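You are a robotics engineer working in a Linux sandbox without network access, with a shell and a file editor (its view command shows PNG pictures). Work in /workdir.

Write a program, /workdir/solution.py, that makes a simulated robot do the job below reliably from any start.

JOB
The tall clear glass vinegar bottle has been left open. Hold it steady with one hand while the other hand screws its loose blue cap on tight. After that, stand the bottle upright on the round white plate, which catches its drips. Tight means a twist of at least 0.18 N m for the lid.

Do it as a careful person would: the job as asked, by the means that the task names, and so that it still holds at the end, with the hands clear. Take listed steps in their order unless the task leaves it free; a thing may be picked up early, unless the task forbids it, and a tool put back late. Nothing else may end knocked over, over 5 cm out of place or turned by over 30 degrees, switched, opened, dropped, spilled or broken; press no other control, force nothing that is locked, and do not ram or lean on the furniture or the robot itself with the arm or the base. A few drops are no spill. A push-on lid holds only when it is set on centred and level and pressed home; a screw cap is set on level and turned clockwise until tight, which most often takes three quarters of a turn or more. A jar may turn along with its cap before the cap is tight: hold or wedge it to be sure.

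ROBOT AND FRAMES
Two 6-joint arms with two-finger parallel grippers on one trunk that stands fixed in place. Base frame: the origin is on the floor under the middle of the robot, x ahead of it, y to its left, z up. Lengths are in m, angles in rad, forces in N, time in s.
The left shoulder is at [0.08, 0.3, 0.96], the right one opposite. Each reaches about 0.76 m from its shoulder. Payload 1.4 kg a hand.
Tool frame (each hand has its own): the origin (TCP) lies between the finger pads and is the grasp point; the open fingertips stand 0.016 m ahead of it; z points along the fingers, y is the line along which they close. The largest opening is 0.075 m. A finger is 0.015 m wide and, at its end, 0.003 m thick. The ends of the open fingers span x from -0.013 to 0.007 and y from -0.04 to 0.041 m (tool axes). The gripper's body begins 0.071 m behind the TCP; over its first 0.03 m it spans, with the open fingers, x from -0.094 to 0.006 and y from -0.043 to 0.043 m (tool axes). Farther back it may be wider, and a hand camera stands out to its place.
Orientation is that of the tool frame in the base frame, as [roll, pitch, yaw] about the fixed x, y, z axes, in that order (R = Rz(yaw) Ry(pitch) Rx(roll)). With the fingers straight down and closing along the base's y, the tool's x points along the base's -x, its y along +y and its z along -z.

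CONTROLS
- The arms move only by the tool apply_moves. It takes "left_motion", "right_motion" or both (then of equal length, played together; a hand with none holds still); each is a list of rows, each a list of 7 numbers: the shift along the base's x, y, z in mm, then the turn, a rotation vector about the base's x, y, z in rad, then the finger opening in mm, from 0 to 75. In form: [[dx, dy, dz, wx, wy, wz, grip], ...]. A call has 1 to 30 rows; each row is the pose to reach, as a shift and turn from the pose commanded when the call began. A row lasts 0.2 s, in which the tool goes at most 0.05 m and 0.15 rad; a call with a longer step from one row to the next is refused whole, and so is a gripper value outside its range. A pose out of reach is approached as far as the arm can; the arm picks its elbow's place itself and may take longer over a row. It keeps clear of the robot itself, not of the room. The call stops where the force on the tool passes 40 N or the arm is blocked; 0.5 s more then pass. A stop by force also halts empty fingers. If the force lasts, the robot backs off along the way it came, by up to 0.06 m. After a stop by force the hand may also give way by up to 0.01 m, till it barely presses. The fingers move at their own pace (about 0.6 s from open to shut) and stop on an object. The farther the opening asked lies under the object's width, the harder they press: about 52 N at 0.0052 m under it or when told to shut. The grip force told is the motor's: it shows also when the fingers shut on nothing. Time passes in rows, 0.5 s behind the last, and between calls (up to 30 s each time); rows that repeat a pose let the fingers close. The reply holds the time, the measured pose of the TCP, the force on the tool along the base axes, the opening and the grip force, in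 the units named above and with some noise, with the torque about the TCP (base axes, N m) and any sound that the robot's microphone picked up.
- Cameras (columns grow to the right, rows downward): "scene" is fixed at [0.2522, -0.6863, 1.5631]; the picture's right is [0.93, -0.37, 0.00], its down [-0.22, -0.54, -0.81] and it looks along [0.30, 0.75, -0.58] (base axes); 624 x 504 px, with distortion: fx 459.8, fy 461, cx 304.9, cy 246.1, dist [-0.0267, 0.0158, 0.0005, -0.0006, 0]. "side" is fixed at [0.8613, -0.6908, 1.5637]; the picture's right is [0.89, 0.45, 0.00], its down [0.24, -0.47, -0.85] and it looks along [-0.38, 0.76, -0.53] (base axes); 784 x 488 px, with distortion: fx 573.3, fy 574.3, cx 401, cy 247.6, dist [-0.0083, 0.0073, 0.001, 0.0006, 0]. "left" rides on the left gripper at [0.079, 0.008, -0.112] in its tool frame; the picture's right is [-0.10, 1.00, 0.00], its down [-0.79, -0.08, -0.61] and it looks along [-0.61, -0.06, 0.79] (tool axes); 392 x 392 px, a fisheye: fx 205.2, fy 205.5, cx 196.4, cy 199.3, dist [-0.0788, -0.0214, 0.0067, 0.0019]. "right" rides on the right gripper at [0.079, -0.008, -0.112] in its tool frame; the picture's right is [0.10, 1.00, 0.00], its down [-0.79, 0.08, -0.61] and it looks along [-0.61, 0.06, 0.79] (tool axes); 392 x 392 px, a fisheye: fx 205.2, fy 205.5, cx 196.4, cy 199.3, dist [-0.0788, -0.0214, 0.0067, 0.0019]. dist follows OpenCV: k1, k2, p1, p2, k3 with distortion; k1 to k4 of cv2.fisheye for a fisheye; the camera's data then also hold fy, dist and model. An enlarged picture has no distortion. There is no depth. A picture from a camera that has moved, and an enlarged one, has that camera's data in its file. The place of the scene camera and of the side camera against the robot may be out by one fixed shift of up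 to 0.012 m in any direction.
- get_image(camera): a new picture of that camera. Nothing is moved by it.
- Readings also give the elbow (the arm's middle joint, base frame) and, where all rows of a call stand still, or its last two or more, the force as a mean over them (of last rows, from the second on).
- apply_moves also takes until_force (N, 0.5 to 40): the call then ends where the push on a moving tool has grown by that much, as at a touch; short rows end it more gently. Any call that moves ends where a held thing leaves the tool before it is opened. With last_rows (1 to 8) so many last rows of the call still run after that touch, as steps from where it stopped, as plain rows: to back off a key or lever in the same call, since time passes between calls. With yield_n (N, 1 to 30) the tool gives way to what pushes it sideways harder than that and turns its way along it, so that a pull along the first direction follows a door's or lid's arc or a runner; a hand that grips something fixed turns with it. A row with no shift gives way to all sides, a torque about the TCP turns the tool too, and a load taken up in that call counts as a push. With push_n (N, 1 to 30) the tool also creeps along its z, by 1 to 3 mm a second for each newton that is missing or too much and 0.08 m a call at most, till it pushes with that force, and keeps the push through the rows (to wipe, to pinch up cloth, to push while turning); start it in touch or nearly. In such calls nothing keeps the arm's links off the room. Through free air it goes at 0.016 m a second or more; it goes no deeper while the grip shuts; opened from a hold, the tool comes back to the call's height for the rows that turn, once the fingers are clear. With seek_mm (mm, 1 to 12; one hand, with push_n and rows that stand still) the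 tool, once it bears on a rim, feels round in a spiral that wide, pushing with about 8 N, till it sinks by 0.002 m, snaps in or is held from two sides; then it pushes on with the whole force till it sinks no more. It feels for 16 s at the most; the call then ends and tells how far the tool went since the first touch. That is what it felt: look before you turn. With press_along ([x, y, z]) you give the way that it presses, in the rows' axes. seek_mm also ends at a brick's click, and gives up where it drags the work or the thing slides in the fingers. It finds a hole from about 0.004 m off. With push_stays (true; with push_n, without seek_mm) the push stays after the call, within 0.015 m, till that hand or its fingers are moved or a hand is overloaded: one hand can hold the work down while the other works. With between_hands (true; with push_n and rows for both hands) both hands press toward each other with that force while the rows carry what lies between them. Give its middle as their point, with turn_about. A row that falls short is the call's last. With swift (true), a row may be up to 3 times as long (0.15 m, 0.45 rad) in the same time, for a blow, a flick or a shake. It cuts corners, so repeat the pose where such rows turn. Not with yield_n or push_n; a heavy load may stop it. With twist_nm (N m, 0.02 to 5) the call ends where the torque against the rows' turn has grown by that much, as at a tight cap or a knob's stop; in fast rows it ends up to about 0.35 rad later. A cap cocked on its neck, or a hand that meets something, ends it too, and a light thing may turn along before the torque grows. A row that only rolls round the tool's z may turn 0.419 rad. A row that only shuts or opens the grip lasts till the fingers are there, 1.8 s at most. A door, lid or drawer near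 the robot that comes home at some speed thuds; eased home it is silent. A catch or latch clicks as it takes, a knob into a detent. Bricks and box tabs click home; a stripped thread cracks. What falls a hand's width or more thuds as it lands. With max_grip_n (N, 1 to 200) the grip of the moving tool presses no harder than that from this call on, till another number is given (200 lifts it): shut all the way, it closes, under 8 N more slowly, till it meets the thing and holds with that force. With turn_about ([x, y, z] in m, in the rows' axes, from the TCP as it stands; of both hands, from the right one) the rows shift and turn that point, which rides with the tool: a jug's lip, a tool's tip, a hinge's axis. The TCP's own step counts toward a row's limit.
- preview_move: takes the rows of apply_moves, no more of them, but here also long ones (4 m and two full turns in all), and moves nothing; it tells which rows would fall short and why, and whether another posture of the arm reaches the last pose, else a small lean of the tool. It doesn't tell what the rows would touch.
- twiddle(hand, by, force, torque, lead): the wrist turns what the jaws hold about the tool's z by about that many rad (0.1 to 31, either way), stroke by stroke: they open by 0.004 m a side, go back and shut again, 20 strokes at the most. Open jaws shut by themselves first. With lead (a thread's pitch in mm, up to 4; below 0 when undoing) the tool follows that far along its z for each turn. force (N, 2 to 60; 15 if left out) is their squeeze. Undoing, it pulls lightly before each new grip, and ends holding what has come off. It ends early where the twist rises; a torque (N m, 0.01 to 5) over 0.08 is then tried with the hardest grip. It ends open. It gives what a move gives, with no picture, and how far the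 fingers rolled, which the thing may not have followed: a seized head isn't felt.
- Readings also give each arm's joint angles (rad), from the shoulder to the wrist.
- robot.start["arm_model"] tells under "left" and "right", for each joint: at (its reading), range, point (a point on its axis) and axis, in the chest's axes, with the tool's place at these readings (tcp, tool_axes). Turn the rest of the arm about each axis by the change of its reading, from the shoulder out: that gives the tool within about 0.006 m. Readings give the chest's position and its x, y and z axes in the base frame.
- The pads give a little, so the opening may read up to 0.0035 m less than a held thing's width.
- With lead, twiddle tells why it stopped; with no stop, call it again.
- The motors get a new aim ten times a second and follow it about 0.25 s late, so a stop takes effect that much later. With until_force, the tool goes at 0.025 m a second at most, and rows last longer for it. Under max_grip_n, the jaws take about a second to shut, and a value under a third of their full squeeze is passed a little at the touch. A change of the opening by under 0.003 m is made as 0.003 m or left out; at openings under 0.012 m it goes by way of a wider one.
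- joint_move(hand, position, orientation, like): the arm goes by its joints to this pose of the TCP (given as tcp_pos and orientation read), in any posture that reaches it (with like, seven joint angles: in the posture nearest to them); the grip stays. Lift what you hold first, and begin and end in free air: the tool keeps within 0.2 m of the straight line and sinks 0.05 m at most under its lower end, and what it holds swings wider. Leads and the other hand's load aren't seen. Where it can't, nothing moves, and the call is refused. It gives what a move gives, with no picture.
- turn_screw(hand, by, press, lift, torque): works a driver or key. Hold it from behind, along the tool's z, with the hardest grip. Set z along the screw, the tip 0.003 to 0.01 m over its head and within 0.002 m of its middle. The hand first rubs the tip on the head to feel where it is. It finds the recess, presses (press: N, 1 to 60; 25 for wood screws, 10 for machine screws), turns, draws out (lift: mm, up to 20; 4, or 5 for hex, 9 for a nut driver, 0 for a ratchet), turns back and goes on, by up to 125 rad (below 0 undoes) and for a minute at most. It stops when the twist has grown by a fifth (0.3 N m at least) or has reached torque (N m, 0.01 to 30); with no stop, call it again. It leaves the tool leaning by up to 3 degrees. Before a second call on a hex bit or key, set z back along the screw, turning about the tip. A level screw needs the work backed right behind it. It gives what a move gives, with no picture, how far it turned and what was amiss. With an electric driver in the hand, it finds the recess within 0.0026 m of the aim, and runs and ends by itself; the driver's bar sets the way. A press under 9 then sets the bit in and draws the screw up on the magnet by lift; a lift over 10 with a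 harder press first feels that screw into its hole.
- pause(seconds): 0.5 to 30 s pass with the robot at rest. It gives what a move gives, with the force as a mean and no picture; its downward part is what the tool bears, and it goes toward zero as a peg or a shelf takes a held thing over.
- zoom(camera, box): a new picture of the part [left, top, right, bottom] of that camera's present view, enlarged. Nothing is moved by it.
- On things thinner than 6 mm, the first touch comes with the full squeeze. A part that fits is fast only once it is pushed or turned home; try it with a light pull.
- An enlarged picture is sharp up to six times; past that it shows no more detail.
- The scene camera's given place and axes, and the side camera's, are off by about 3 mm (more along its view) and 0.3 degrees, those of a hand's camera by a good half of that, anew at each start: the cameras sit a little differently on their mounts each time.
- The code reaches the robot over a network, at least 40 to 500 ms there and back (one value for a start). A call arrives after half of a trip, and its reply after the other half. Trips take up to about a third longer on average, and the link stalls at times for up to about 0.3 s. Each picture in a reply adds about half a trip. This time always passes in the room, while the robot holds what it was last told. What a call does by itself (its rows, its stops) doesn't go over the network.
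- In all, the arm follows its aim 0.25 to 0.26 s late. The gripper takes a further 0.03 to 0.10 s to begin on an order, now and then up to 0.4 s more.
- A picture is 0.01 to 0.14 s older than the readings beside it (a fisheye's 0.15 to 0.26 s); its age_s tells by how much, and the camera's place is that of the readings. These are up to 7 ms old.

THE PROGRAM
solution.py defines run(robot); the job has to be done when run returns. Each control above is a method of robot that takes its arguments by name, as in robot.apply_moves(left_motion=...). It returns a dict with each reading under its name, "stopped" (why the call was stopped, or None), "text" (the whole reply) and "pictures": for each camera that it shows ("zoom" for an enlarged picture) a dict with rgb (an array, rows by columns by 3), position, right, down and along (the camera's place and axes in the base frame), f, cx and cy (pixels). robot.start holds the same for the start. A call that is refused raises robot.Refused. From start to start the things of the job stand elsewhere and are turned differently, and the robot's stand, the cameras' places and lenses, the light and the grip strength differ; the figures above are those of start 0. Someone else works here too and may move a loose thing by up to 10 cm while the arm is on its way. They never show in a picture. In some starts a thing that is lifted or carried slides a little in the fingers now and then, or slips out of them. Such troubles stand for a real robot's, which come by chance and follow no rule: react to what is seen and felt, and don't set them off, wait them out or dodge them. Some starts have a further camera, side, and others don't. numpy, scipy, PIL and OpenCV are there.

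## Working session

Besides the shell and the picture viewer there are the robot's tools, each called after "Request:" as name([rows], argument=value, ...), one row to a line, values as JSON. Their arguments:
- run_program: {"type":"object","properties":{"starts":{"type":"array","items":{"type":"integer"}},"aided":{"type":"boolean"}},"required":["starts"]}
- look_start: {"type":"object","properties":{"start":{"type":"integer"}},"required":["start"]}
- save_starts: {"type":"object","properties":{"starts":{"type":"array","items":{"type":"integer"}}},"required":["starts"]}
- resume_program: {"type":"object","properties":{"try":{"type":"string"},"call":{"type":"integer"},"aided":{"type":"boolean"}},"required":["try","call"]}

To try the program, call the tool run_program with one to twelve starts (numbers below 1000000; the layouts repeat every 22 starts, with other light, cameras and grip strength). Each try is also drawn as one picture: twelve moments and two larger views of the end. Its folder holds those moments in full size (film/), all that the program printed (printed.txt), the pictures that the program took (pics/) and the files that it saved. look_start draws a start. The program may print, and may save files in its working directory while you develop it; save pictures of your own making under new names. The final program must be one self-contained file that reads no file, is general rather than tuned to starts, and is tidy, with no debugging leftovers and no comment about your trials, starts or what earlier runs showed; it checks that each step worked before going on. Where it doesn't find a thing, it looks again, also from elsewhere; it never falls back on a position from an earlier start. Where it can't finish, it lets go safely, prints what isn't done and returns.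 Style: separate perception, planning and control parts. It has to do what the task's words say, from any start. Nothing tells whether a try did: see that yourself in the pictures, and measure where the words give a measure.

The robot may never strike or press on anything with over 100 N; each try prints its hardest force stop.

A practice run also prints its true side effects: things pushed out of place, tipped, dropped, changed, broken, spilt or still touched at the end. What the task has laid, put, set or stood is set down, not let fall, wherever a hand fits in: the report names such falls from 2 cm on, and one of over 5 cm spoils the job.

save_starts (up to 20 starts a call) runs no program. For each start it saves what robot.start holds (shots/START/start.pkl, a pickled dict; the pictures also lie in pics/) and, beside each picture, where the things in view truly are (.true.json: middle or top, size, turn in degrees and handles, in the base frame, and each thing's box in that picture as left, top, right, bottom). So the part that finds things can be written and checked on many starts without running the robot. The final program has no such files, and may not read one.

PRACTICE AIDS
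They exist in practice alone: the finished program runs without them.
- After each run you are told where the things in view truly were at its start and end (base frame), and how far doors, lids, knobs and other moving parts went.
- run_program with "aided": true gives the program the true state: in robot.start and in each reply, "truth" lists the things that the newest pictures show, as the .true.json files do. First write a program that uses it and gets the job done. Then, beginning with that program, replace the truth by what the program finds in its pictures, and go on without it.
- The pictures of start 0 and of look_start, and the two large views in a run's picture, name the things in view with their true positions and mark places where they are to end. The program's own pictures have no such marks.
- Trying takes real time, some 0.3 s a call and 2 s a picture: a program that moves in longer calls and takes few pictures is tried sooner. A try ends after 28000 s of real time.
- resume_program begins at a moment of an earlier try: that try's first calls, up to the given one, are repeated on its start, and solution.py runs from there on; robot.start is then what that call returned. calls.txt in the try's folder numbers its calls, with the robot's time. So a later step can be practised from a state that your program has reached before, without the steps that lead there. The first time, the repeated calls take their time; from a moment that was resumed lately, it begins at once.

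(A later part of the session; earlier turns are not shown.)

```bash
cd /workdir; cat src/d_control.py
```

```text
# ======================================================================================
# Control
# ======================================================================================


class Setback(Exception):
    """A step did not work; it may be tried again."""


class Blocked(Setback):
    """A move ended with the hand too far from its aim."""


def needed(value, lack):
    if value is None:
        raise Setback(lack)
    return value


class Link:
    """The robot's moves, and the readings of the latest one."""

    def __init__(self, robot):
        self.robot, self.readings = robot, robot.start

    def play(self, side, rows, **options):
        self.readings = self.robot.apply_moves(**{side + "_motion": rows}, **options)
        return self.readings["stopped"]


class Calibration:
    """A Kalman filter for the offsets between an arm's read joint angles and its true ones.

    Its state: six offsets, then the foot of the upright thing that the hand's camera watches.
    """

    SPREAD = np.radians([0.7, 0.7, 0.7, 3.5, 3.0, 3.0])
    DRIFT = np.radians([0.1, 0.2, 0.2, 0.5, 0.5, 0.5])   # for each radian that the joints move

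    def __init__(self, linkage):
        self.linkage = linkage
        self.state = np.zeros(9)
        self.covariance = np.diag(np.append(self.SPREAD, [1.0, 1.0, 1.0]) ** 2)
        self.joints = None

    @property
    def offsets(self):
        return self.state[:6]

    @property
    def foot(self):
        return self.state[6:].copy()

    def watch(self, place, spread):
        """Begin anew on the leading coordinates of the watched foot that `place` gives."""
        for index, value in enumerate(place, 6):
            self.state[index] = value
            self.covariance[index] = self.covariance[:, index] = 0
            self.covariance[index, index] = spread ** 2

    def slopes(self, joints, point):
        """How the misfit of a seen point and of the seen vertical change with the state."""
        tool, motions = self.linkage.tool(joints + self.offsets)
        shifts = motions[:3] + np.cross(motions[3:].T, point - tool.origin).T
        return np.block([[shifts, -np.eye(3)], [np.cross(motions[3:].T, UP).T[:2], np.zeros((2, 3))]])

    def doubt(self, joints):
        """Standard deviations of where the watched foot will be seen."""
        slopes = self.slopes(joints, self.foot)[:3]
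        return np.sqrt(np.diag(slopes @ self.covariance @ slopes.T))

    def learn(self, joints, in_tool, height, noise, lean_noise):
        """Take in a thing's pose in the tool's frame, as measured `height` up its axis."""
        if self.joints is not None:
            self.covariance[:6, :6] += np.diag(self.DRIFT ** 2 * length(joints - self.joints))
        self.joints = joints
        seen = self.linkage.tool(joints + self.offsets)[0].carry(in_tool)
        misfit = np.append(seen.at(height) - self.foot - height * UP, seen.axis[:2])
        slopes = self.slopes(joints, seen.at(height))
        noises = np.diag([noise ** 2] * 3 + [lean_noise ** 2] * 2)
        expected = slopes @ self.covariance @ slopes.T + noises
        if misfit[:2] @ np.linalg.solve(expected[:2, :2], misfit[:2]) > 12:
            self.watch(self.foot[:2], 0.1)
            expected = slopes @ self.covariance @ slopes.T + noises
        gain = self.covariance @ slopes.T @ np.linalg.inv(expected)
        self.state = self.state - gain @ misfit
        self.covariance = self.covariance - gain @ expected @ gain.T


class Arm:
    """Moves one hand to true poses, making up for its joints' offsets, sag and friction."""

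    ROW_TIME = 0.2
    STIFFNESS = np.array([80.0, 80.0, 80.0, 10.0, 10.0, 10.0])     # N m per rad
    FRICTION = np.array([3.5, 13.0, 9.0, 8.0, 5.0, 5.0]) * 1e-3    # lag of a sliding joint, rad
    REVERSAL = np.array([6.0, 2.5, 6.0, 8.0, 8.0, 6.0]) * 1e-3     # travel over which that lag turns round

    def __init__(self, link, side):
        self.link, self.side = link, side
        shoulder = np.array([0.06, 0.3 if side == "left" else -0.3, 0.0])
        self.linkage = Linkage(np.array(link.readings["chest position"]) + shoulder)
        self.calibration = Calibration(self.linkage)
        self.aim = self.read_pose       # the pose last commanded
        self.sag = np.zeros(6)          # the joints' steady lag behind their aim
        self.drag = np.zeros(6)         # -1 to 1: the way in which friction holds each joint back
        self.force = ZERO               # what the hand is to push with
        self.opening = WIDE_OPEN

    def reading(self, name):
        return self.link.readings[f"{self.side}_{name}"]

    @property
    def read_pose(self):
        return Pose(np.array(self.reading("tcp_pos")),
                    Rotation.from_euler("xyz", self.reading("orientation")).as_matrix())

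    @property
    def joints(self):
        return self.linkage.joints(self.read_pose)

    @property
    def pose(self):
        return self.linkage.tool(self.joints + self.calibration.offsets)[0]

    @property
    def width(self):
        return self.reading("gripper_width")

    def joints_for(self, tool):
        return self.linkage.joints(tool, least_elbow=0.19) - self.calibration.offsets

    def slack(self, tools):
        """How far, in radians, the joints stay from their limits at these poses."""
        joints = np.array([self.joints_for(tool) for tool in tools])
        room = np.minimum(joints - Linkage.LOWEST, Linkage.HIGHEST - joints)
        room[:, 2] = np.minimum(0.5 * (joints[:, 2] - 0.22), room[:, 2])
        return float(room.min())

    def give(self, joints, force):
        """How far the joints yield when the hand pushes with this force."""
        return self.linkage.tool(joints)[1][:3].T @ force / self.STIFFNESS

    @property
    def softness(self):
        """How far the hand yields to each newton from above or below."""
        return float(self.linkage.tool(self.joints)[1][2] @ self.give(self.joints, UP))

    def press(self, newtons):
        """A downward push, lessened where it would take the aim so far that the arm counts as blocked."""
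        room = 0.055 - (self.pose.origin - self.read_pose.origin)[2]
        return -np.clip(room / self.softness, 0.3, newtons) * UP

    def route(self, goals, pivot, force, speed, turning):
        """Poses, a row apart, on which the point `pivot` of the tool goes straight to each goal in turn.

        Each comes with the share of the way to the first goal that is done.
        """
        route, start = [], self.pose
        for goal in goals:
            shift, turn = goal.place(pivot) - start.place(pivot), turn_between(start.axes, goal.axes)
            seconds = max(length(shift) / speed, length(turn) / turning, 0 if route else length(force - self.force) / 5)
            count, first = int(np.clip(np.ceil(seconds / self.ROW_TIME), 2, 24 - len(route))), not route
            for share in np.arange(1, count + 1) / count:
                axes = rotation(share * turn) @ start.axes
                route.append((Pose(start.place(pivot) + share * shift - axes @ pivot, axes), share if first else 1.0))
            start = goal
        return route

    def aims(self, route, force, ease):
        """The poses to command so that the hand follows a route, and the joints' drag at its end."""
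        joints, drag, aims = self.joints, self.drag.copy(), []
        strain = self.linkage.joints(self.aim) - joints - self.sag - self.FRICTION * drag - self.give(joints, self.force)
        for pose, share in route:
            step = self.joints_for(pose) - joints
            joints = joints + step
            drag += (np.sign(step) - drag) * (1 - np.exp(-np.abs(step) / self.REVERSAL))
            give = self.give(joints, self.force + share * (force - self.force))
            aims.append(joints + self.sag + self.FRICTION * drag + give + (1 - share) * strain)
        if ease:
            eased = aims[-1] + self.FRICTION * np.where(np.abs(give) > self.FRICTION, -0.5 * np.sign(give) - drag, 0)
            aims += [aims[-1], aims[-1], eased]
        return [self.linkage.tool(np.clip(aim, Linkage.LOWEST, Linkage.HIGHEST))[0] for aim in aims], drag

    def rows(self, aims):
        rows = []
        for last, aim in zip([self.aim] + aims, aims):
            shift, turn = aim.origin - last.origin, turn_between(last.axes, aim.axes)
            count = int(max(length(shift) / 0.045, length(turn) / 0.14)) + 1
            for share in np.arange(1, count + 1) / count:
                rows.append([*(1000 * (last.origin + share * shift - self.aim.origin)).tolist(),
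                             *turn_between(self.aim.axes, rotation(share * turn) @ last.axes).tolist(),
                             1000 * self.opening])
        return rows

    def move(self, goal=None, pivot=ZERO, force=None, via=(), speed=0.12, turning=0.45, rest=0,
             ease=False, free=True, **options):
        """Move straight to a goal, and end up pushing with `force`.

        With `ease`, the joints' friction is left to bear part of that force in the end.
        In `free` air, the lag that remains teaches the joints' sag.
        """
        before, force = self.joints, self.force if force is None else force
        aims, drag = self.aims(self.route([*via, goal or self.pose], pivot, force, speed, turning), force, ease)
        stopped = self.link.play(self.side, self.rows(aims + aims[-1:] * rest), **options)
        if stopped:
            self.aim, self.force, self.drag = self.read_pose, ZERO, np.zeros(6)
            raise (Blocked if "blocked" in stopped else Setback)(f"the {self.side} hand {stopped}")
        self.aim, self.force = aims[-1], force
        lag = self.linkage.joints(self.aim) - self.joints - self.give(self.joints, force)
        if free:
            travel = self.joints - before
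            moved = 1 - np.exp(-np.abs(travel) / self.REVERSAL)
            likely = np.where((np.abs(drag) > 0.9) & (np.abs(travel) > 0.03), drag,
                              self.drag + (np.sign(travel) - self.drag) * moved)
            self.sag += 0.5 * moved * (lag - self.sag - self.FRICTION * likely)
            self.sag += 0.5 * (np.clip(self.sag, lag - 1.15 * self.FRICTION, lag + 1.15 * self.FRICTION) - self.sag)
        self.drag = np.clip((lag - self.sag) / self.FRICTION, -1.15, 1.15)

    def settle(self, goal, tolerance=0.0015, tries=3, pivot=ZERO, **manner):
        """Move, and correct till the hand is there."""
        for _ in range(tries):
            self.move(goal, pivot, **manner)
            tool = self.pose
            if (length(tool.place(pivot) - goal.place(pivot)) < tolerance
                    and length(turn_between(tool.axes, goal.axes)) < 0.01 + 4 * tolerance):
                return

    def shut(self, squeeze):
        self.opening = 0.0
        self.move(rest=6, free=False, max_grip_n=squeeze)

    def open(self, opening):
        self.opening = opening
        self.move(force=ZERO, rest=3, free=False)
```

```bash
cd /workdir; cat src/e_job.py
```

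```text
# ======================================================================================
# The hands' skills
# ======================================================================================


class Hand(Arm):
    """An arm that aims by its own camera."""

    LOOKOUTS = [(0.38, 0.31, 1.1), (0.38, 0.2, 1.16), (0.34, 0.38, 1.06)]  # the left hand's; the first is home
    PIVOT_HEIGHT = 0.0                  # the point of a held thing's axis that moves are about

    def __init__(self, link, side, scene):
        super().__init__(link, side)
        self.scene, self.camera = scene, Camera(link.robot, side, self)
        self.mirror = 1 if side == "left" else -1
        self.bias = ZERO                # where this hand finds things, less where the scene has them
        self.held = None                # the held thing's pose in the tool's frame
        self.tilt = LEVEL_TILT          # the tool's tilt at which the held thing is upright

    @property
    def edge(self):
        return self.scene.edge + self.bias[0]

    def place_of(self, shape):
        return self.scene.places[shape.name] + self.bias

    def obstacles(self, *shapes):
        heights = {"bottle": BOTTLE_HEIGHT, "cap": CAP_HEIGHT, "plate": PLATE_HEIGHT}
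        return [Obstacle(self.place_of(shape), shape.breadth, heights[shape.name])
                for shape in shapes if shape.name in self.scene.places]

    @property
    def pivot(self):
        return self.held.at(self.PIVOT_HEIGHT)

    @property
    def held_foot(self):
        return self.pose.carry(self.held).foot(self.PIVOT_HEIGHT)

    def placing(self, foot, heading):
        """The tool's pose at which the held thing is upright with its foot at `foot`."""
        axes = tool_axes(heading, self.tilt)
        return Pose(foot + self.PIVOT_HEIGHT * UP - axes @ self.pivot, axes)

    def go_to_lookout(self, index=0):
        place = np.array(self.LOOKOUTS[index]) * [1, self.mirror, 1]
        self.move(Pose(place, tool_axes(-20 * self.mirror, 58)), force=ZERO, rest=1)

    def unfold(self):
        """Rise in front of the counter, and turn the camera toward it."""
        if tilt_of(self.pose) < 30:
            self.move(Pose(self.pose.origin * FLAT + [-0.01, 0.0, 1.0], tool_axes(0, 5)))
        self.go_to_lookout()

    def watch(self, shape, spread):
        self.calibration.watch(self.place_of(shape)[:2], spread)

    def learn_from(self, shape, sighting):
        """Calibrate by a sighting, and give the thing's pose as it is then reckoned."""
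        in_tool = self.pose.relative(sighting.pose)
        distance = length(in_tool.at(shape.middle) - self.camera.mount.origin)
        self.calibration.learn(self.joints, in_tool, shape.middle, 0.001 + 0.06 * distance ** 2,
                               0.02 if shape is BOTTLE else 0.05)
        return self.pose.carry(in_tool)

    def sight(self, shape):
        """The pose of the watched thing, looked for where it should be and then around there, or None."""
        spread = 3 * self.calibration.doubt(self.joints) + 0.008
        for wider in (0.0, 0.13):
            sighting = self.camera.find(shape, self.calibration.foot, spread + wider * FLAT)
            if sighting:
                return self.learn_from(shape, sighting)
        return None

    def home_in(self, shape, plan, standoffs):
        """Near the watched thing in steps, with a look at each.  Gives its pose and the planned grip."""
        foot, last = self.calibration.foot, len(standoffs) - 1
        grip = plan(foot)
        stage = last if length(self.pose.origin - grip.origin) < 0.06 else 0
        for _ in range(3 * len(standoffs) + 2):
            self.settle(standoffs[stage](grip), tolerance=0.006, tries=2, rest=1)
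            thing = needed(self.sight(shape), f"the {self.side} hand lost sight of the {shape.name}")
            shift, foot = thing.foot(shape.middle) - foot, thing.foot(shape.middle)
            if length((foot - self.scene.places[shape.name]) * FLAT) < 0.035:
                self.bias = (foot - self.scene.places[shape.name]) * FLAT
            self.scene.note(shape, foot - self.bias)
            if length(shift * FLAT) > 0.03:
                say("MOVED", shape.name, mm(shift))
                self.move(backed_off(self.pose, 0.04 * stage, 0.03))
                grip, stage = plan(foot), 0
                continue
            grip = plan(foot) if stage == 0 else grip.shifted(shift)
            if stage == last and length(shift) < 0.006:
                return thing, grip
            stage = min(stage + 1, last)
        raise Setback(f"the {shape.name} could not be pinned down")


class BottleHand(Hand):
    """The left hand: takes, steadies and carries the bottle."""

    PIVOT_HEIGHT = 0.09
    FULL_SQUEEZE = 200

    def __init__(self, link, scene):
        super().__init__(link, "left", scene)
        self.weight = 4.0               # N; corrected with each lift
        self.heading = HOLDING_HEADING
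        self.tilt_error = 0.0           # of the held bottle's lean as the camera sees it
        self.floor = None               # the counter's height by this hand's reckoning
        self.stood_at = None            # where the bottle was last seen or set standing

    @property
    def grips(self):
        return self.held is not None and 0.056 < self.width < 0.07

    def see_bottle(self, expected):
        """The pose of a bottle that is between the fingers or just before them."""
        sighting = fit_label(self.camera.look(), expected)
        say("bottle in hand", mm(self.pose.local(sighting.pose.at(self.PIVOT_HEIGHT))), dg(sighting.pose.axis[:2]), round(sighting.support, 2), "foot", sighting.pose.foot(self.PIVOT_HEIGHT), "true", true_foot("bottle"), TRUTH.get("vinegar bottle", {}).get("tilt"))
        if sighting.support < LABEL.least_support:
            raise Setback("the bottle is not between the fingers")
        return sighting.pose

    def check_grip(self):
        """See how the bottle now lies in the fingers, for it may have slid."""
        if not self.grips:
            raise Setback("the bottle has left the hand")
        self.held = self.pose.relative(self.see_bottle(self.pose.carry(self.held)))
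        self.tilt = tilt_of(self.held) + self.tilt_error

    def take_bottle(self, stays):
        def plan(foot):
            grip = plan_bottle_grip(self, foot, self.obstacles(PLATE, CAP), stays)
            return needed(grip, "no grip on the bottle is free")

        self.watch(BOTTLE, 0.008)
        standoffs = [lambda grip, back=back, up=up: backed_off(grip, back, up)
                     for back, up in ((0.19, 0.07), (0.12, 0.025), (0.065, 0.005))]
        bottle, grip = self.home_in(BOTTLE, plan, standoffs)
        self.heading = heading_of(grip)
        self.clasp(bottle, tilt_of(grip), (0.036, 0.0))
        on_plate = length((self.stood_at - self.place_of(PLATE)) * FLAT) < PLATE_RADIUS
        self.floor = self.stood_at[2] - PLATE_FLOOR * on_plate

    def clasp(self, bottle, tilt, standoffs):
        """Slide the open fingers round the standing bottle, centre them and shut them."""
        for back in standoffs:
            grip = bottle_grip(bottle.foot(self.PIVOT_HEIGHT), self.heading, tilt)
            self.settle(backed_off(grip, back, 0.0), tolerance=0.002, tries=2, speed=0.04, rest=1)
            bottle = self.see_bottle(bottle)
        aside = self.pose.local(bottle.at(self.PIVOT_HEIGHT))[1]
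        if abs(aside) > 0.002:
            self.settle(self.pose.shifted(aside * self.pose.axes[:, 1]), tries=2, speed=0.02)
        self.shut(self.FULL_SQUEEZE)
        self.held = self.pose.relative(bottle)
        self.check_grip()
        self.tilt_error = float(np.clip(tilt_of(self.pose) - tilt_of(self.held), -2.5, 2.5))
        self.tilt = tilt_of(self.held) + self.tilt_error
        self.stood_at = self.held_foot
        say("clasp", self.heading, tilt, self.width, self.reading("gripper_force"), "tilt", self.tilt, self.tilt_error, "bias", mm(self.bias))

    def hover(self, foot, heading):
        """Bring the bottle's foot to a point in the air: first to that height, then across.

        An arm that sags too far under the load counts as blocked once it is there.
        It then lets the bottle sink on to what is below, so that has to be flat.
        """
        for _ in range(3):
            risen = self.placing(self.held_foot * FLAT + foot[2] * UP, self.heading)
            self.heading = heading
            try:
                self.move(self.placing(foot, heading), self.pivot, self.weight * UP, [risen],
                          speed=0.07, turning=0.25, ease=True, free=False)
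            except Blocked:
                self.move(rest=3, free=False)
                self.check_grip()
                say("SANK", mm(self.held_foot - foot))
                return
            short = foot[2] - self.held_foot[2]
            say("carry", mm(self.held_foot - foot), round(self.weight, 1), "lead", mm(self.aim.origin - self.read_pose.origin), mm(self.aim.origin - self.pose.origin), dg(length(turn_between(self.aim.axes, self.pose.axes))))
            self.weight = float(np.clip(self.weight + 0.7 * short / self.softness, 2.0, 8.0))
            self.check_grip()
            if abs(foot[2] - self.held_foot[2]) < 0.005:
                return

    def carry(self, place, heading):
        """Take the bottle to just over a place on the counter or the plate."""
        self.check_grip()
        start, end = (point * FLAT + self.floor * UP for point in (self.held_foot, place))
        height = plan_carry_height(start, end, self.obstacles(PLATE, CAP)) * UP
        if self.held_foot[2] < (start + height)[2] - 0.008:
            self.hover(start + height, self.heading)
        self.hover(end + height, heading)

    def set_down(self, rise):
        """Lower the bottle on to what is `rise` above the counter, and open the hand.  Gives its pose."""
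        foot = self.held_foot * FLAT + (self.floor + rise) * UP
        self.move(self.placing(foot - 0.004 * UP, self.heading), self.pivot, speed=0.025, free=False)
        self.move(self.placing(self.held_foot, self.heading), force=ZERO, free=False, rest=1)
        self.check_grip()
        say("down", mm(self.held_foot - foot))
        if self.held_foot[2] > foot[2] + 0.008:
            raise Setback("something is in the bottle's way")
        bottle, self.held = self.pose.carry(self.held), None
        self.open(WIDE_OPEN)
        bottle = self.see_bottle(bottle)
        self.stood_at = bottle.foot(self.PIVOT_HEIGHT)
        self.scene.note(BOTTLE, self.stood_at - self.bias)
        return bottle

    def steady(self, other):
        """Hold the bottle standing where the other hand can work on its neck."""
        cap = self.place_of(CAP) if "cap" in self.scene.places else None
        if self.held is None:
            self.take_bottle(can_work_at(self, other, self.place_of(BOTTLE), HOLDING_HEADING, cap))
        bottle = self.held_foot
        if length(bottle - self.stood_at) > 0.005 or not can_work_at(self, other, bottle, self.heading, cap):
            spot = plan_work_spot(self, other, self.stood_at, cap, self.edge, self.obstacles(PLATE, CAP))
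            say("work spot", spot, bottle)
            self.carry(needed(spot, "there is no room to work on the bottle"), HOLDING_HEADING)
            self.clasp(self.set_down(0.0), HOLDING_TILT, (0.0,))
        self.move(force=self.press(1.5), free=False)
        self.scene.note(BOTTLE, self.held_foot - self.bias)

    def align_with_scene(self):
        """Renew the bias by where the fixed cameras see the capped bottle's top."""
        cap = self.held_foot + CAP_SEAT * UP
        seen = self.scene.see(CAP, cap - self.bias + (self.scene.height - self.floor) * UP)
        if seen is not None:
            self.bias = (cap - seen) * FLAT
        say("aligned", mm(self.bias), seen is not None)

    def withdraw(self):
        """Open the hand, which holds nothing, and take it home."""
        self.held = None
        if self.opening != WIDE_OPEN:
            self.open(WIDE_OPEN)
        if self.pose.origin[0] > 0.42:
            self.move(backed_off(self.pose, 0.08, 0.005), speed=0.04)
        self.go_to_lookout()

    def put_back(self):
        """Stand the bottle where it last stood, and let go."""
        if self.grips:
            if length(self.held_foot - self.stood_at) > 0.005:
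                self.carry(self.stood_at, self.heading)
            self.set_down(self.stood_at[2] - self.floor)
        self.withdraw()


class CapState(Enum):
    """How far the cap has come; the values tell what is then still undone."""
    LOOSE = "the cap is not on the bottle"
    IN_HAND = "the cap has not been set on the bottle"
    ON_NECK = "the cap is not tight"
    TIGHT = ""


class CapHand(Hand):
    """The right hand: fetches the cap and screws it on."""

    PIVOT_HEIGHT = 0.004
    CARRYING_SQUEEZE, SCREWING_SQUEEZE = 20, 35     # N
    FIRM_TWIST = 0.37                   # N m: twice what is asked, as the joints' friction blurs the readings
    SEATED_RISE = 0.0015                # the most that a screwed-down cap is seen above its seat

    def __init__(self, link, scene):
        super().__init__(link, "right", scene)
        self.cap = CapState.LOOSE
        self.heading = None             # at which the strokes begin
        self.taken_from = None          # the grip with which the cap was lifted off the counter

    @property
    def grips(self):
        return self.opening == 0 and 0.026 < self.width < 0.035

    def pinch(self, squeeze):
        self.shut(squeeze)
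        say("pinch", self.width, self.reading("gripper_force"))
        if not self.grips:
            raise Setback("the fingers missed the cap")

    # --- Fetching the cap -------------------------------------------------------------

    def steep_grip(self, cap):
        return plan_steep_grip(self, cap, self.obstacles(BOTTLE, PLATE))

    def level_grip(self, cap):
        return plan_level_grip(self, cap, self.edge, self.obstacles(BOTTLE, PLATE))

    def can_get_at_cap(self):
        return bool(self.level_grip(self.place_of(CAP)) or self.steep_grip(self.place_of(CAP)))

    def well_above(self, pose):
        """Far enough from a pose near the counter that the doubt about the hand's height does no harm."""
        return backed_off(pose, 0.055, 0.03 + 2 * self.calibration.doubt(self.joints_for(pose))[2])

    def bring_cap_to_edge(self):
        """Fetch the cap with a steep grip, and lay it down where a level hand can take it."""
        self.opening = CAP_OPEN
        self.watch(CAP, 0.008)
        self.sight(CAP)
        if self.level_grip(self.calibration.foot):
            return
        cap, grip = self.home_in(CAP, lambda foot: needed(self.steep_grip(foot), "no grip on the cap is free"),
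                                 [lambda grip: self.well_above(backed_off(grip, 0.005, 0.018)),
                                  lambda grip: backed_off(grip, 0.005, 0.018)])
        foot = cap.foot(CAP.middle)
< truncated lines 312-349 >
...e).origin), round(tilt_of(self.pose.relative(sighting.pose)), 1), dg(sighting.pose.axis[:2]), round(sighting.support, 2), self.width)
        if not self.grips or sighting.support < HELD_CAP.least_support:
            raise Setback("the cap is not seen in the hand")
        self.held = self.pose.relative(sighting.pose)
        if abs(tilt_of(self.held) - self.tilt) > 1.5:
            self.tilt += 0.7 * (tilt_of(self.held) - self.tilt)
        if abs(self.tilt - LEVEL_TILT) > 10:
            self.put_back()
            raise Setback("the cap has tipped in the fingers")

    # --- Setting it on ----------------------------------------------------------------

    def see_neck(self, span):
        """The bottle's pose, by the cap on its neck or else by the ring there, and the picture that shows it."""
        shape = CAPPED_NECK if self.cap is CapState.ON_NECK else RING
        foot = self.calibration.foot
        for span in (span, span + 0.02):
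            view = self.camera.look(self.camera.box_on(foot + BOTTLE_HEIGHT * UP, 0.03 + span))
            sighting = fit_around(view, shape, Pose.upright(foot), span)
            say(shape.name, round(sighting.support, 2))
            if sighting.support > shape.least_support:
                eye = self.pose.relative(view.pose)
                bottle = self.learn_from(shape, sighting)
                view.pose = self.pose.carry(eye)
                return bottle, view
        if shape is CAPPED_NECK and fit_around(view, RING, Pose.upright(foot), span).support > RING.least_support:
            self.cap = CapState.LOOSE
        raise Setback(f"the bottle's {shape.name} is not seen")

    def come_to_neck(self):
        """Go to before and above the bottle's mouth.  Gives the bottle's foot."""
        self.watch(BOTTLE, 0.012)
        self.heading = plan_strokes(self, self.calibration.foot) or 56
        grip = grip_on(self.calibration.foot, BOTTLE_HEIGHT + 0.04, self.heading - STROKE / 2, LEVEL_TILT)
        self.move(backed_off(grip, 0.055, 0.0), rest=1)
        return self.see_neck(0.03)[0].foot(CAP_SEAT)

    def aim_cap(self, span):
        """The middle of the bottle's mouth, with the held cap seen anew in the same picture."""
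        bottle, view = self.see_neck(span)
        self.check_grip(view)
        mouth = bottle.foot(RING_HEIGHT) + BOTTLE_HEIGHT * UP
        say("  cap - mouth", mm(self.held_foot - mouth), "true", None if not TRUTH else mm(true_foot("cap") - true_foot("bottle") - BOTTLE_HEIGHT * UP), TRUTH.get("lid", {}).get("tilt"), TRUTH.get("vinegar bottle", {}).get("tilt"))
        return mouth

    def centre_cap(self, mouth, allowance):
        """Bring the cap to just over the mouth, staying the higher the farther aside it is.  Gives the mouth."""
        for step in range(7):
            aside = length((self.held_foot - mouth - allowance) * FLAT)
            above = self.held_foot[2] - mouth[2]
            if step and above < 0.007 and aside < 0.0008 + 0.0002 * max(step - 2, 0):
                return mouth
            height = np.clip(0.8 * aside, 0.004, 0.025)
            risen = [self.pose.shifted((height - above) * UP)] if aside > 0.004 and above < 0.004 else []
            goal = self.placing(mouth + allowance + height * UP, self.heading)
            self.move(goal, self.pivot, via=risen, speed=0.03, rest=1)
            if length(self.pose.place(self.pivot) - goal.place(self.pivot)) > 0.0008:
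                self.move(goal, self.pivot, speed=0.03, rest=1)
            mouth = self.aim_cap(0.006)
        raise Setback("the cap does not come over the bottle's mouth")

    def set_cap_on(self):
        """Centre the cap over the mouth and lower it; where it lands on the rim, lift it and aim anew."""
        mouth = self.come_to_neck() + BOTTLE_HEIGHT * UP
        self.move(self.placing(mouth + 0.024 * UP, self.heading), self.pivot, speed=0.06, rest=1)
        mouth, allowance = self.aim_cap(0.011), ZERO
        for _ in range(8):
            mouth = self.centre_cap(mouth, allowance)
            self.move(self.placing(mouth + allowance - 0.01 * UP, self.heading), self.pivot, speed=0.015, free=False)
            self.move(force=self.press(2.0), free=False, rest=1)
            mouth = self.aim_cap(0.006)
            miss = self.held_foot - mouth
            if miss[2] < -0.006 and length(miss * FLAT) < 0.003:
                self.cap = CapState.ON_NECK
                return
            say("RIM")
            allowance = np.clip(allowance - 0.5 * miss * FLAT, -0.0015, 0.0015)
            self.move(self.pose.shifted((0.007 - miss[2]) * UP), force=ZERO, speed=0.03, free=False)
        raise Setback("the cap does not go over the neck")

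    # --- Screwing ---------------------------------------------------------------------

    def reach_round_cap(self, heading):
        """Swing the open fingers round the cap on the neck.  Gives how far the cap stands above its seat."""
        self.held = None
        self.open(STROKE_OPEN)
        grip = screwing_grip(self.calibration.foot, heading)
        for _ in range(3):
            self.move(grip, -GRIP_DEPTH * UP, turning=0.4, speed=0.03, rest=1)
            bottle, view = self.see_neck(0.008)
            grip = screwing_grip(bottle.foot(CAPPED_NECK.middle), heading)
            if length(self.pose.origin - grip.origin) < 0.003:
                break
        say("regrip", mm(self.pose.origin - grip.origin), cap_rise(view, bottle), dg(bottle.axis[:2]), TRUTH.get("lid", {}).get("yaw"))
        cap = Pose.upright(bottle.foot(CAPPED_NECK.middle) + CAP_SEAT * UP)
        self.held, self.tilt = self.pose.relative(cap), LEVEL_TILT
        return cap_rise(view, bottle)

    def grip_cap_on_neck(self):
        self.pinch(self.SCREWING_SQUEEZE)
        self.held = self.held.shifted(-self.pivot * [0, 1, 0])

    def stroke(self, holder, push, twist):
        """Turn the cap clockwise, in small steps once it resists.  Gives the twist that both wrists then feel."""
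        foot, turned, twists = self.held_foot, 0, [0.0]
        while turned < STROKE and twists[-1] < 1.35 * self.FIRM_TWIST and np.mean(twists[-2:]) < self.FIRM_TWIST:
            turned = min(turned + (3 if max(twist, twists[-1]) > 0.16 else 8), STROKE)
            self.move(self.placing(foot, self.heading - turned), self.pivot, self.press(push), turning=0.3, free=False)
            twists.append((self.reading("moment")[2] - holder.reading("moment")[2]) / 2)
        say("stroke", turned, np.round(twists, 2), self.reading("moment")[2], holder.reading("moment")[2], self.width)
        if not holder.grips:
            raise Setback("the bottle has left the hand")
        return max(twists[-1], np.mean(twists[-2:]))

    def screw_cap_tight(self, holder):
        """Turn the cap till it resists firmly.  One that does so before it is down is askew, and comes off again."""
        if not self.grips:
            foot = self.come_to_neck()
            self.move(backed_off(screwing_grip(foot, self.heading), 0.05, 0.0))
            self.reach_round_cap(self.heading)
            self.grip_cap_on_neck()
        twist = 0.0
        for strokes in range(1, 11):
            twist = self.stroke(holder, 2.0 if strokes < 3 else 0.8, twist)
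            rise = self.reach_round_cap(self.heading)
            if twist >= self.FIRM_TWIST:
                if needed(rise, "the ring under the cap is not seen") < self.SEATED_RISE:
                    self.cap = CapState.TIGHT
                    return
                break
            self.grip_cap_on_neck()
        self.take_cap_off(strokes + 1)
        raise Setback("the cap did not run down its thread")

    def take_cap_off(self, strokes):
        last = self.heading - STROKE + 10
        for _ in range(strokes + 1):
            self.reach_round_cap(last)
            self.grip_cap_on_neck()
            self.move(self.placing(self.held_foot, self.heading), self.pivot, turning=0.3, free=False)
        foot = self.held_foot
        self.move(self.placing(foot + 0.025 * UP, self.heading), self.pivot, speed=0.02, free=False, rest=1)
        if self.held_foot[2] > foot[2] + 0.012 and self.grips:
            self.cap = CapState.IN_HAND

    # --- Leaving ----------------------------------------------------------------------

    def withdraw(self):
        """Take the hand home, with the cap if it is carrying that."""
        if self.cap is CapState.IN_HAND and not self.grips:
            self.cap = CapState.LOOSE
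        if self.cap is not CapState.IN_HAND:
            self.held = None
            self.open(CAP_OPEN)
        if self.pose.origin[0] > 0.42:
            beside_cap = self.cap in (CapState.ON_NECK, CapState.TIGHT)
            self.move(backed_off(self.pose, 0.07, 0.03), via=[] if beside_cap else [self.pose.shifted(0.025 * UP)],
                      force=ZERO, speed=0.06)
        self.go_to_lookout()

    def put_back(self):
        """Lay a carried cap where it was taken from, and go home."""
        if self.cap is CapState.IN_HAND and self.grips:
            self.withdraw()
            self.move(self.taken_from.shifted(0.09 * UP))
            foot = self.taken_from.origin * FLAT + self.calibration.foot[2] * UP
            self.move(self.placing(foot, heading_of(self.taken_from)), force=self.press(1.0), speed=0.04, free=False)
            self.cap = CapState.LOOSE
        self.withdraw()


# ======================================================================================
# The job
# ======================================================================================


class Job:
    """The steps in their order.  After a setback, `carry_on` takes up what is still undone."""

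    def __init__(self, robot):
        link = Link(robot)
        self.scene = Scene([Camera(robot, name) for name in ("scene", "side") if name in robot.start["pictures"]])
        self.left, self.right = BottleHand(link, self.scene), CapHand(link, self.scene)
        self.steadied = False

    @property
    def undone(self):
        return " and ".join(filter(None, [self.right.cap.value, "the bottle is not known to stand on the plate"]))

    def get_ready(self):
        scene, hands = self.scene, (self.left, self.right)
        scene.survey()
        views = [camera.look() for camera in scene.cameras]
        for hand in hands:
            hand.unfold()
        if len(scene.places) < 2:
            scene.survey()
        height = needed(scene.height, "no camera shows the things")
        edge = counter_edge(views + [camera.look() for camera in scene.cameras], height)
        scene.edge = needed(edge or counter_edge([hand.camera.look() for hand in hands], height),
                            "the counter's edge is not seen")
        for hand in hands:
            hand.calibration.watch([0.0, 0.0, height], 0.006)
        say("ready", scene.height, scene.edge, scene.places, [mm(camera.shift) for camera in scene.cameras])

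    def search(self, shape):
        """Find a thing; if need be, look with the free hands from other places, which also unblocks the view."""
        hands = [hand for hand in (self.right, self.left) if hand.held is None]
        if self.scene.locate(shape):
            return
        for lookout in range(len(Hand.LOOKOUTS)):
            for hand in hands:
                if lookout == 0:
                    hand.withdraw()
                else:
                    hand.go_to_lookout(lookout)
            if self.scene.locate(shape, [hand.camera for hand in hands]):
                return
        raise Setback(f"the {shape.name} is not found")

    def steady_bottle(self):
        if self.left.held is None:
            self.search(BOTTLE)
        self.scene.locate(PLATE)
        self.left.steady(self.right)
        self.steadied = True

    def close_bottle(self):
        right = self.right
        if right.cap is CapState.LOOSE:
            self.search(CAP)
            if not right.can_get_at_cap():
                self.steady_bottle()
            right.bring_cap_to_edge()
        if not self.steadied:
            self.steady_bottle()
        if right.cap is CapState.LOOSE:
            right.take_cap()
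        if right.cap is CapState.IN_HAND:
            right.set_cap_on()
        right.screw_cap_tight(self.left)
        right.withdraw()

    def stand_bottle_on_plate(self):
        left, scene = self.left, self.scene
        if left.held is None:
            self.search(BOTTLE)
            left.take_bottle(stays=False)
        for _ in range(5):
            left.align_with_scene()
            scene.locate(PLATE)
            plate = left.place_of(PLATE) * FLAT + left.floor * UP
            say("plate", plate, mm(left.held_foot - plate))
            if length((left.held_foot - plate) * FLAT) < 0.011:
                break
            left.carry(plate, needed(plan_heading_at(left, plate, left.heading, left.tilt), "the plate is out of reach"))
        else:
            raise Setback("the bottle does not come over the plate")
        left.set_down(PLATE_FLOOR)
        left.withdraw()
        self.check_bottle_on_plate()

    def check_bottle_on_plate(self):
        scene = self.scene
        scene.locate(PLATE)
        floor = scene.places["plate"] + PLATE_FLOOR * UP
        for shape, height in ((BOTTLE, 0.0), (CAP, CAP_SEAT)):
            seen = scene.see(shape, floor + height * UP)
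            if seen is not None:
                say("final", shape.name, mm(seen - floor))
                if length((seen - floor) * FLAT) < 0.025:
                    return
                raise Setback("the bottle is off the plate's middle")
        raise Setback("the bottle is not seen standing on the plate")

    def carry_on(self):
        if self.scene.edge is None:
            self.get_ready()
        for shape in (BOTTLE, PLATE):
            if shape.name not in self.scene.places:
                self.search(shape)
        if self.right.cap is not CapState.TIGHT:
            self.close_bottle()
        self.stand_bottle_on_plate()

    def recover(self):
        """Take the hands out of the way, but for one that has the bottle."""
        if self.scene.edge is not None:
            self.steadied = False
            self.right.withdraw()
            if not self.left.grips:
                self.left.withdraw()


ATTEMPTS = 8


def run(robot):
    job, setback = Job(robot), None
    for _ in range(ATTEMPTS):
        try:
            if setback:
                job.recover()
            job.carry_on()
            print("Done: the cap is tight and the bottle stands on the plate.")
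            return
        except (Setback, robot.Refused) as trouble:
            setback = trouble
            print(f"Setback: {setback}.")
            say("SETBACK", traceback.format_exc()[-600:])
    for hand in (job.right, job.left):
        try:
            hand.put_back()
        except (Setback, robot.Refused) as trouble:
            print(f"The {hand.side} hand could not be freed: {trouble}.")
    print(f"Not done: {job.undone}.")
```

```bash
cd /workdir; sed -n 305,355p src/e_job.py; cat dev/harness.py dev/build.sh dev/sum.py; ls; ls runs 2>/dev/null | tail -30
```

```text
        self.sight(CAP)
        if self.level_grip(self.calibration.foot):
            return
        cap, grip = self.home_in(CAP, lambda foot: needed(self.steep_grip(foot), "no grip on the cap is free"),
                                 [lambda grip: self.well_above(backed_off(grip, 0.005, 0.018)),
                                  lambda grip: backed_off(grip, 0.005, 0.018)])
        foot = cap.foot(CAP.middle)
        place = needed(plan_staging(self, grip, foot, self.edge, self.obstacles(BOTTLE, PLATE)),
                       "there is no room for the cap near the edge")
        say("steep", heading_of(grip), tilt_of(grip), place, "bias", mm(self.bias))
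        self.settle(grip, speed=0.04, rest=1)
        self.pinch(self.CARRYING_SQUEEZE)
        grip = self.pose
        self.move(grip.shifted(CARRY_HEIGHT * UP), speed=0.04)
        self.settle(grip.shifted(place - foot + CARRY_HEIGHT * UP), tolerance=0.004, tries=2, speed=0.08)
        if not self.grips:
            raise Setback("the cap has left the hand")
        self.move(grip.shifted(place - foot - 0.002 * UP), force=self.press(1.5), speed=0.03, free=False, rest=1)
        self.scene.note(CAP, place - self.bias)
        self.open(CAP_OPEN)
        self.move(backed_off(self.pose, 0.015, 0.03), speed=0.05, rest=1)
        self.watch(CAP, 0.004)
        self.scene.note(CAP, needed(self.sight(CAP), "the cap is not where it was laid").origin - self.bias)

    def take_cap(self):
        """Lift the cap from near the edge with a level hand."""
        def looking_down(grip):
            return Pose(backed_off(grip, 0.015, 0.035).origin, grip.axes @ rotation([0, np.radians(20), 0]))

        cap, grip = self.home_in(CAP, lambda foot: needed(self.level_grip(foot), "the cap is too far from the edge"),
                                 [lambda grip: self.well_above(looking_down(grip)), looking_down])
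        self.move(grip.shifted(0.012 * UP), speed=0.05)
        self.settle(grip, speed=0.04, rest=1)
        self.pinch(self.CARRYING_SQUEEZE)
        self.taken_from, self.tilt = self.pose, LEVEL_TILT
        self.held = self.pose.relative(Pose.upright(cap.foot(CAP.middle)))
        self.cap = CapState.IN_HAND
        del self.scene.places["cap"]
        self.move(self.pose.shifted(0.09 * UP), speed=0.08, rest=1)
        self.check_grip(self.camera.look(self.camera.box_on(self.held_foot + CAP.middle * UP, 0.032)))

    def check_grip(self, view):
        """See how the cap now lies in the fingers, for it may have slid or tipped."""
        sighting = fit_around(view, HELD_CAP, self.pose.carry(self.held), 0.006)
        say("in hand", mm(self.pose.relative(sighting.pose).origin), round(tilt_of(self.pose.relative(sighting.pose)), 1), dg(sighting.pose.axis[:2]), round(sighting.support, 2), self.width)
        if not self.grips or sighting.support < HELD_CAP.least_support:
            raise Setback("the cap is not seen in the hand")
        self.held = self.pose.relative(sighting.pose)
        if abs(tilt_of(self.held) - self.tilt) > 1.5:
            self.tilt += 0.7 * (tilt_of(self.held) - self.tilt)
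        if abs(self.tilt - LEVEL_TILT) > 10:


# ---- development harness ----
import pickle, traceback
np.set_printoptions(precision=4, suppress=True, linewidth=200)
LOG = []; TRUTH = {}
class Spy:
    def __init__(s, robot):
        s.r = robot; s.start = dict(robot.start); s.Refused = robot.Refused; s.n = 0; s.last = robot.start
        if NO_SIDE: s.start['pictures'] = {k: v for k, v in s.start['pictures'].items() if k != 'side'}
        s.note(robot.start)
    def note(s, r):
        for t in r.get('truth', []) or []:
            if isinstance(t, dict): TRUTH[t['name']] = t
    def __getattr__(s, name):
        def call(**kw):
            r = getattr(s.r, name)(**kw); s.n += 1; s.note(r); CALLS[0] = s.n
            if 'clock' in r: s.last = r; CALLS[1] = r['clock']
            if r.get('stopped'): say('STOPPED', r['stopped'], '|', r['left_gripper_width'], r['left_gripper_force'], r['right_gripper_width'], r['right_gripper_force'], r['text'][-200:].replace('\n', ' / '))
            if name == 'apply_moves':
                side = 'left' if 'left_motion' in kw else 'right'
                with open('moves.txt', 'a') as f: print(s.n, r['clock'], side, len(kw[side + '_motion']), np.round(kw[side + '_motion'][-1], 3), '->', r[side + '_tcp_pos'], r[side + '_joint angles'], r[side + '_ft_force'], r[side + '_gripper_width'], r[side + '_gripper_force'], file=f)
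            for k in r:
                if 'sound' in k or 'heard' in k: say('SOUND', r[k])
            return r
        return call
CALLS = [0, 0]
def say(*a):
    with open('log.txt', 'a') as f: print(f'[{CALLS[0]} {CALLS[1]:.0f}s]', *a, file=f)
def mm(v): return np.round(np.asarray(v) * 1000, 1)
def dg(v): return np.degrees(v).round(1)
_look = Camera.look
def look(self, box=None):
    v = _look(self, box)
    LOG.append(dict(cam=self.name, pic=v.lens, pose=(v.pose.origin, v.pose.axes), gains=self.gains, truth=dict(TRUTH), n=CALLS[0], tag=str(CALLS[0]), fits=[],
                    joints=self.arm.joints if self.arm else None, mount=(self.mount.origin, self.mount.axes) if self.arm else None))
    v.log = LOG[-1]
    return v
Camera.look = look
_fit = fit
def fit(view, shape, pose, slack, lean_spread=0.05, rounds=6):
    s = _fit(view, shape, pose, slack, lean_spread, rounds)
    if rounds > 2 and hasattr(view, 'log'): view.log['fits'].append((shape.name, s.pose.origin, s.pose.axes, s.support))
    return s
_find = Camera.find
NAMES = dict(cap='lid', held='lid', bottle='vinegar bottle', ring='vinegar bottle', label='vinegar bottle', plate='side plate')
def true_foot(name):
    t = TRUTH.get(NAMES[name])
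    return None if t is None else np.array([*t['centre'][:2], t['foot_top_z'][0]])
def find(self, shape, middle, spread):
    s = _find(self, shape, middle, spread); T = true_foot(shape.name)
    say('find', self.name, shape.name, 'NONE' if s is None else f"{s.pose.origin} lean {dg(s.pose.axis[:2])} q {s.support:.2f} off {mm(s.pose.origin - middle)}" + ('' if T is None else f' err {mm(s.pose.origin - T)}'))
    return s
Camera.find = find
_learn = Calibration.learn
def learn(self, joints, in_tool, height, noise, lean_noise):
    seen = self.linkage.tool(joints + self.offsets)[0].carry(in_tool); m = seen.at(height) - self.foot - height * UP
    _learn(self, joints, in_tool, height, noise, lean_noise)
    LOG[-1]['learn'] = (joints, in_tool.origin, in_tool.axes, height, noise, lean_noise)
    say('   learn misfit', mm(m), dg(seen.axis[:2]), 'offsets', dg(self.offsets), 'foot', self.foot)
Calibration.learn = learn
NO_SIDE = False
def _wrap(f):
    def run(robot):
        try: f(Spy(robot))
        except Exception: say(traceback.format_exc()); print('CRASH', traceback.format_exc()[-300:])
        finally: pickle.dump(LOG, open('log.pkl', 'wb'))
    return run
cd /workdir; cat src/*.py dev/harness.py > solution.py; echo "$1" >> solution.py; echo "run = _wrap(run)" >> solution.py; python3 -c "import solution"
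import sys,glob,re
for d in sorted(glob.glob(f'/workdir/runs/{sys.argv[1]}_start*'),key=lambda d:int(d.split('start')[1])):
    T=open(d+'/log.txt').read().splitlines(); g=lambda k:[l for l in T if k in l]
    st=g('] stroke'); last=re.search(r'stroke (\d+) \[(.*?)\]',st[-1]) if st else None
    free=max([float(x) for l in st[:4] for x in re.search(r'\[([^\]]*)\] [-\d]',l.split('stroke')[1]).group(1).split()] or [0])
    tilts=[float(l.split('] ')[2].split()[0]) for l in T if re.search(r's\] in hand',l)]
    rg=g('regrip'); fin=g('final')
    print(d.split('/')[-1],'strokes',len(st),last and (last.group(1),last.group(2).split()[-3:]),'free',free,'rise',rg and rg[-1].split('] ')[2][:6],'rim',len(g('RIM')),'aims',len(g('cap - mouth')),'tilt',tilts and (min(tilts),max(tilts)),'sank',len(g('SANK')),'moved',len(g('MOVED')),'setb',len(g('SETBACK')),'none',len(g('NONE')),fin and fin[-1].split('final')[1])
dev
pics
runs
shots
solution.py
src
start0
019_start2
019_start4
020_start1
020_start72
020_start73
020_start74
020_start75
020_start77
020_start78
020_start79
021_start72
021_start77
022_start72
023_start80
023_start81
023_start82
023_start83
023_start84
023_start85
023_start86
023_start87
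023_start88
023_start89
023_start90
023_start91
024_start88
025_start72
025_start77
025_start87
025_start88
```

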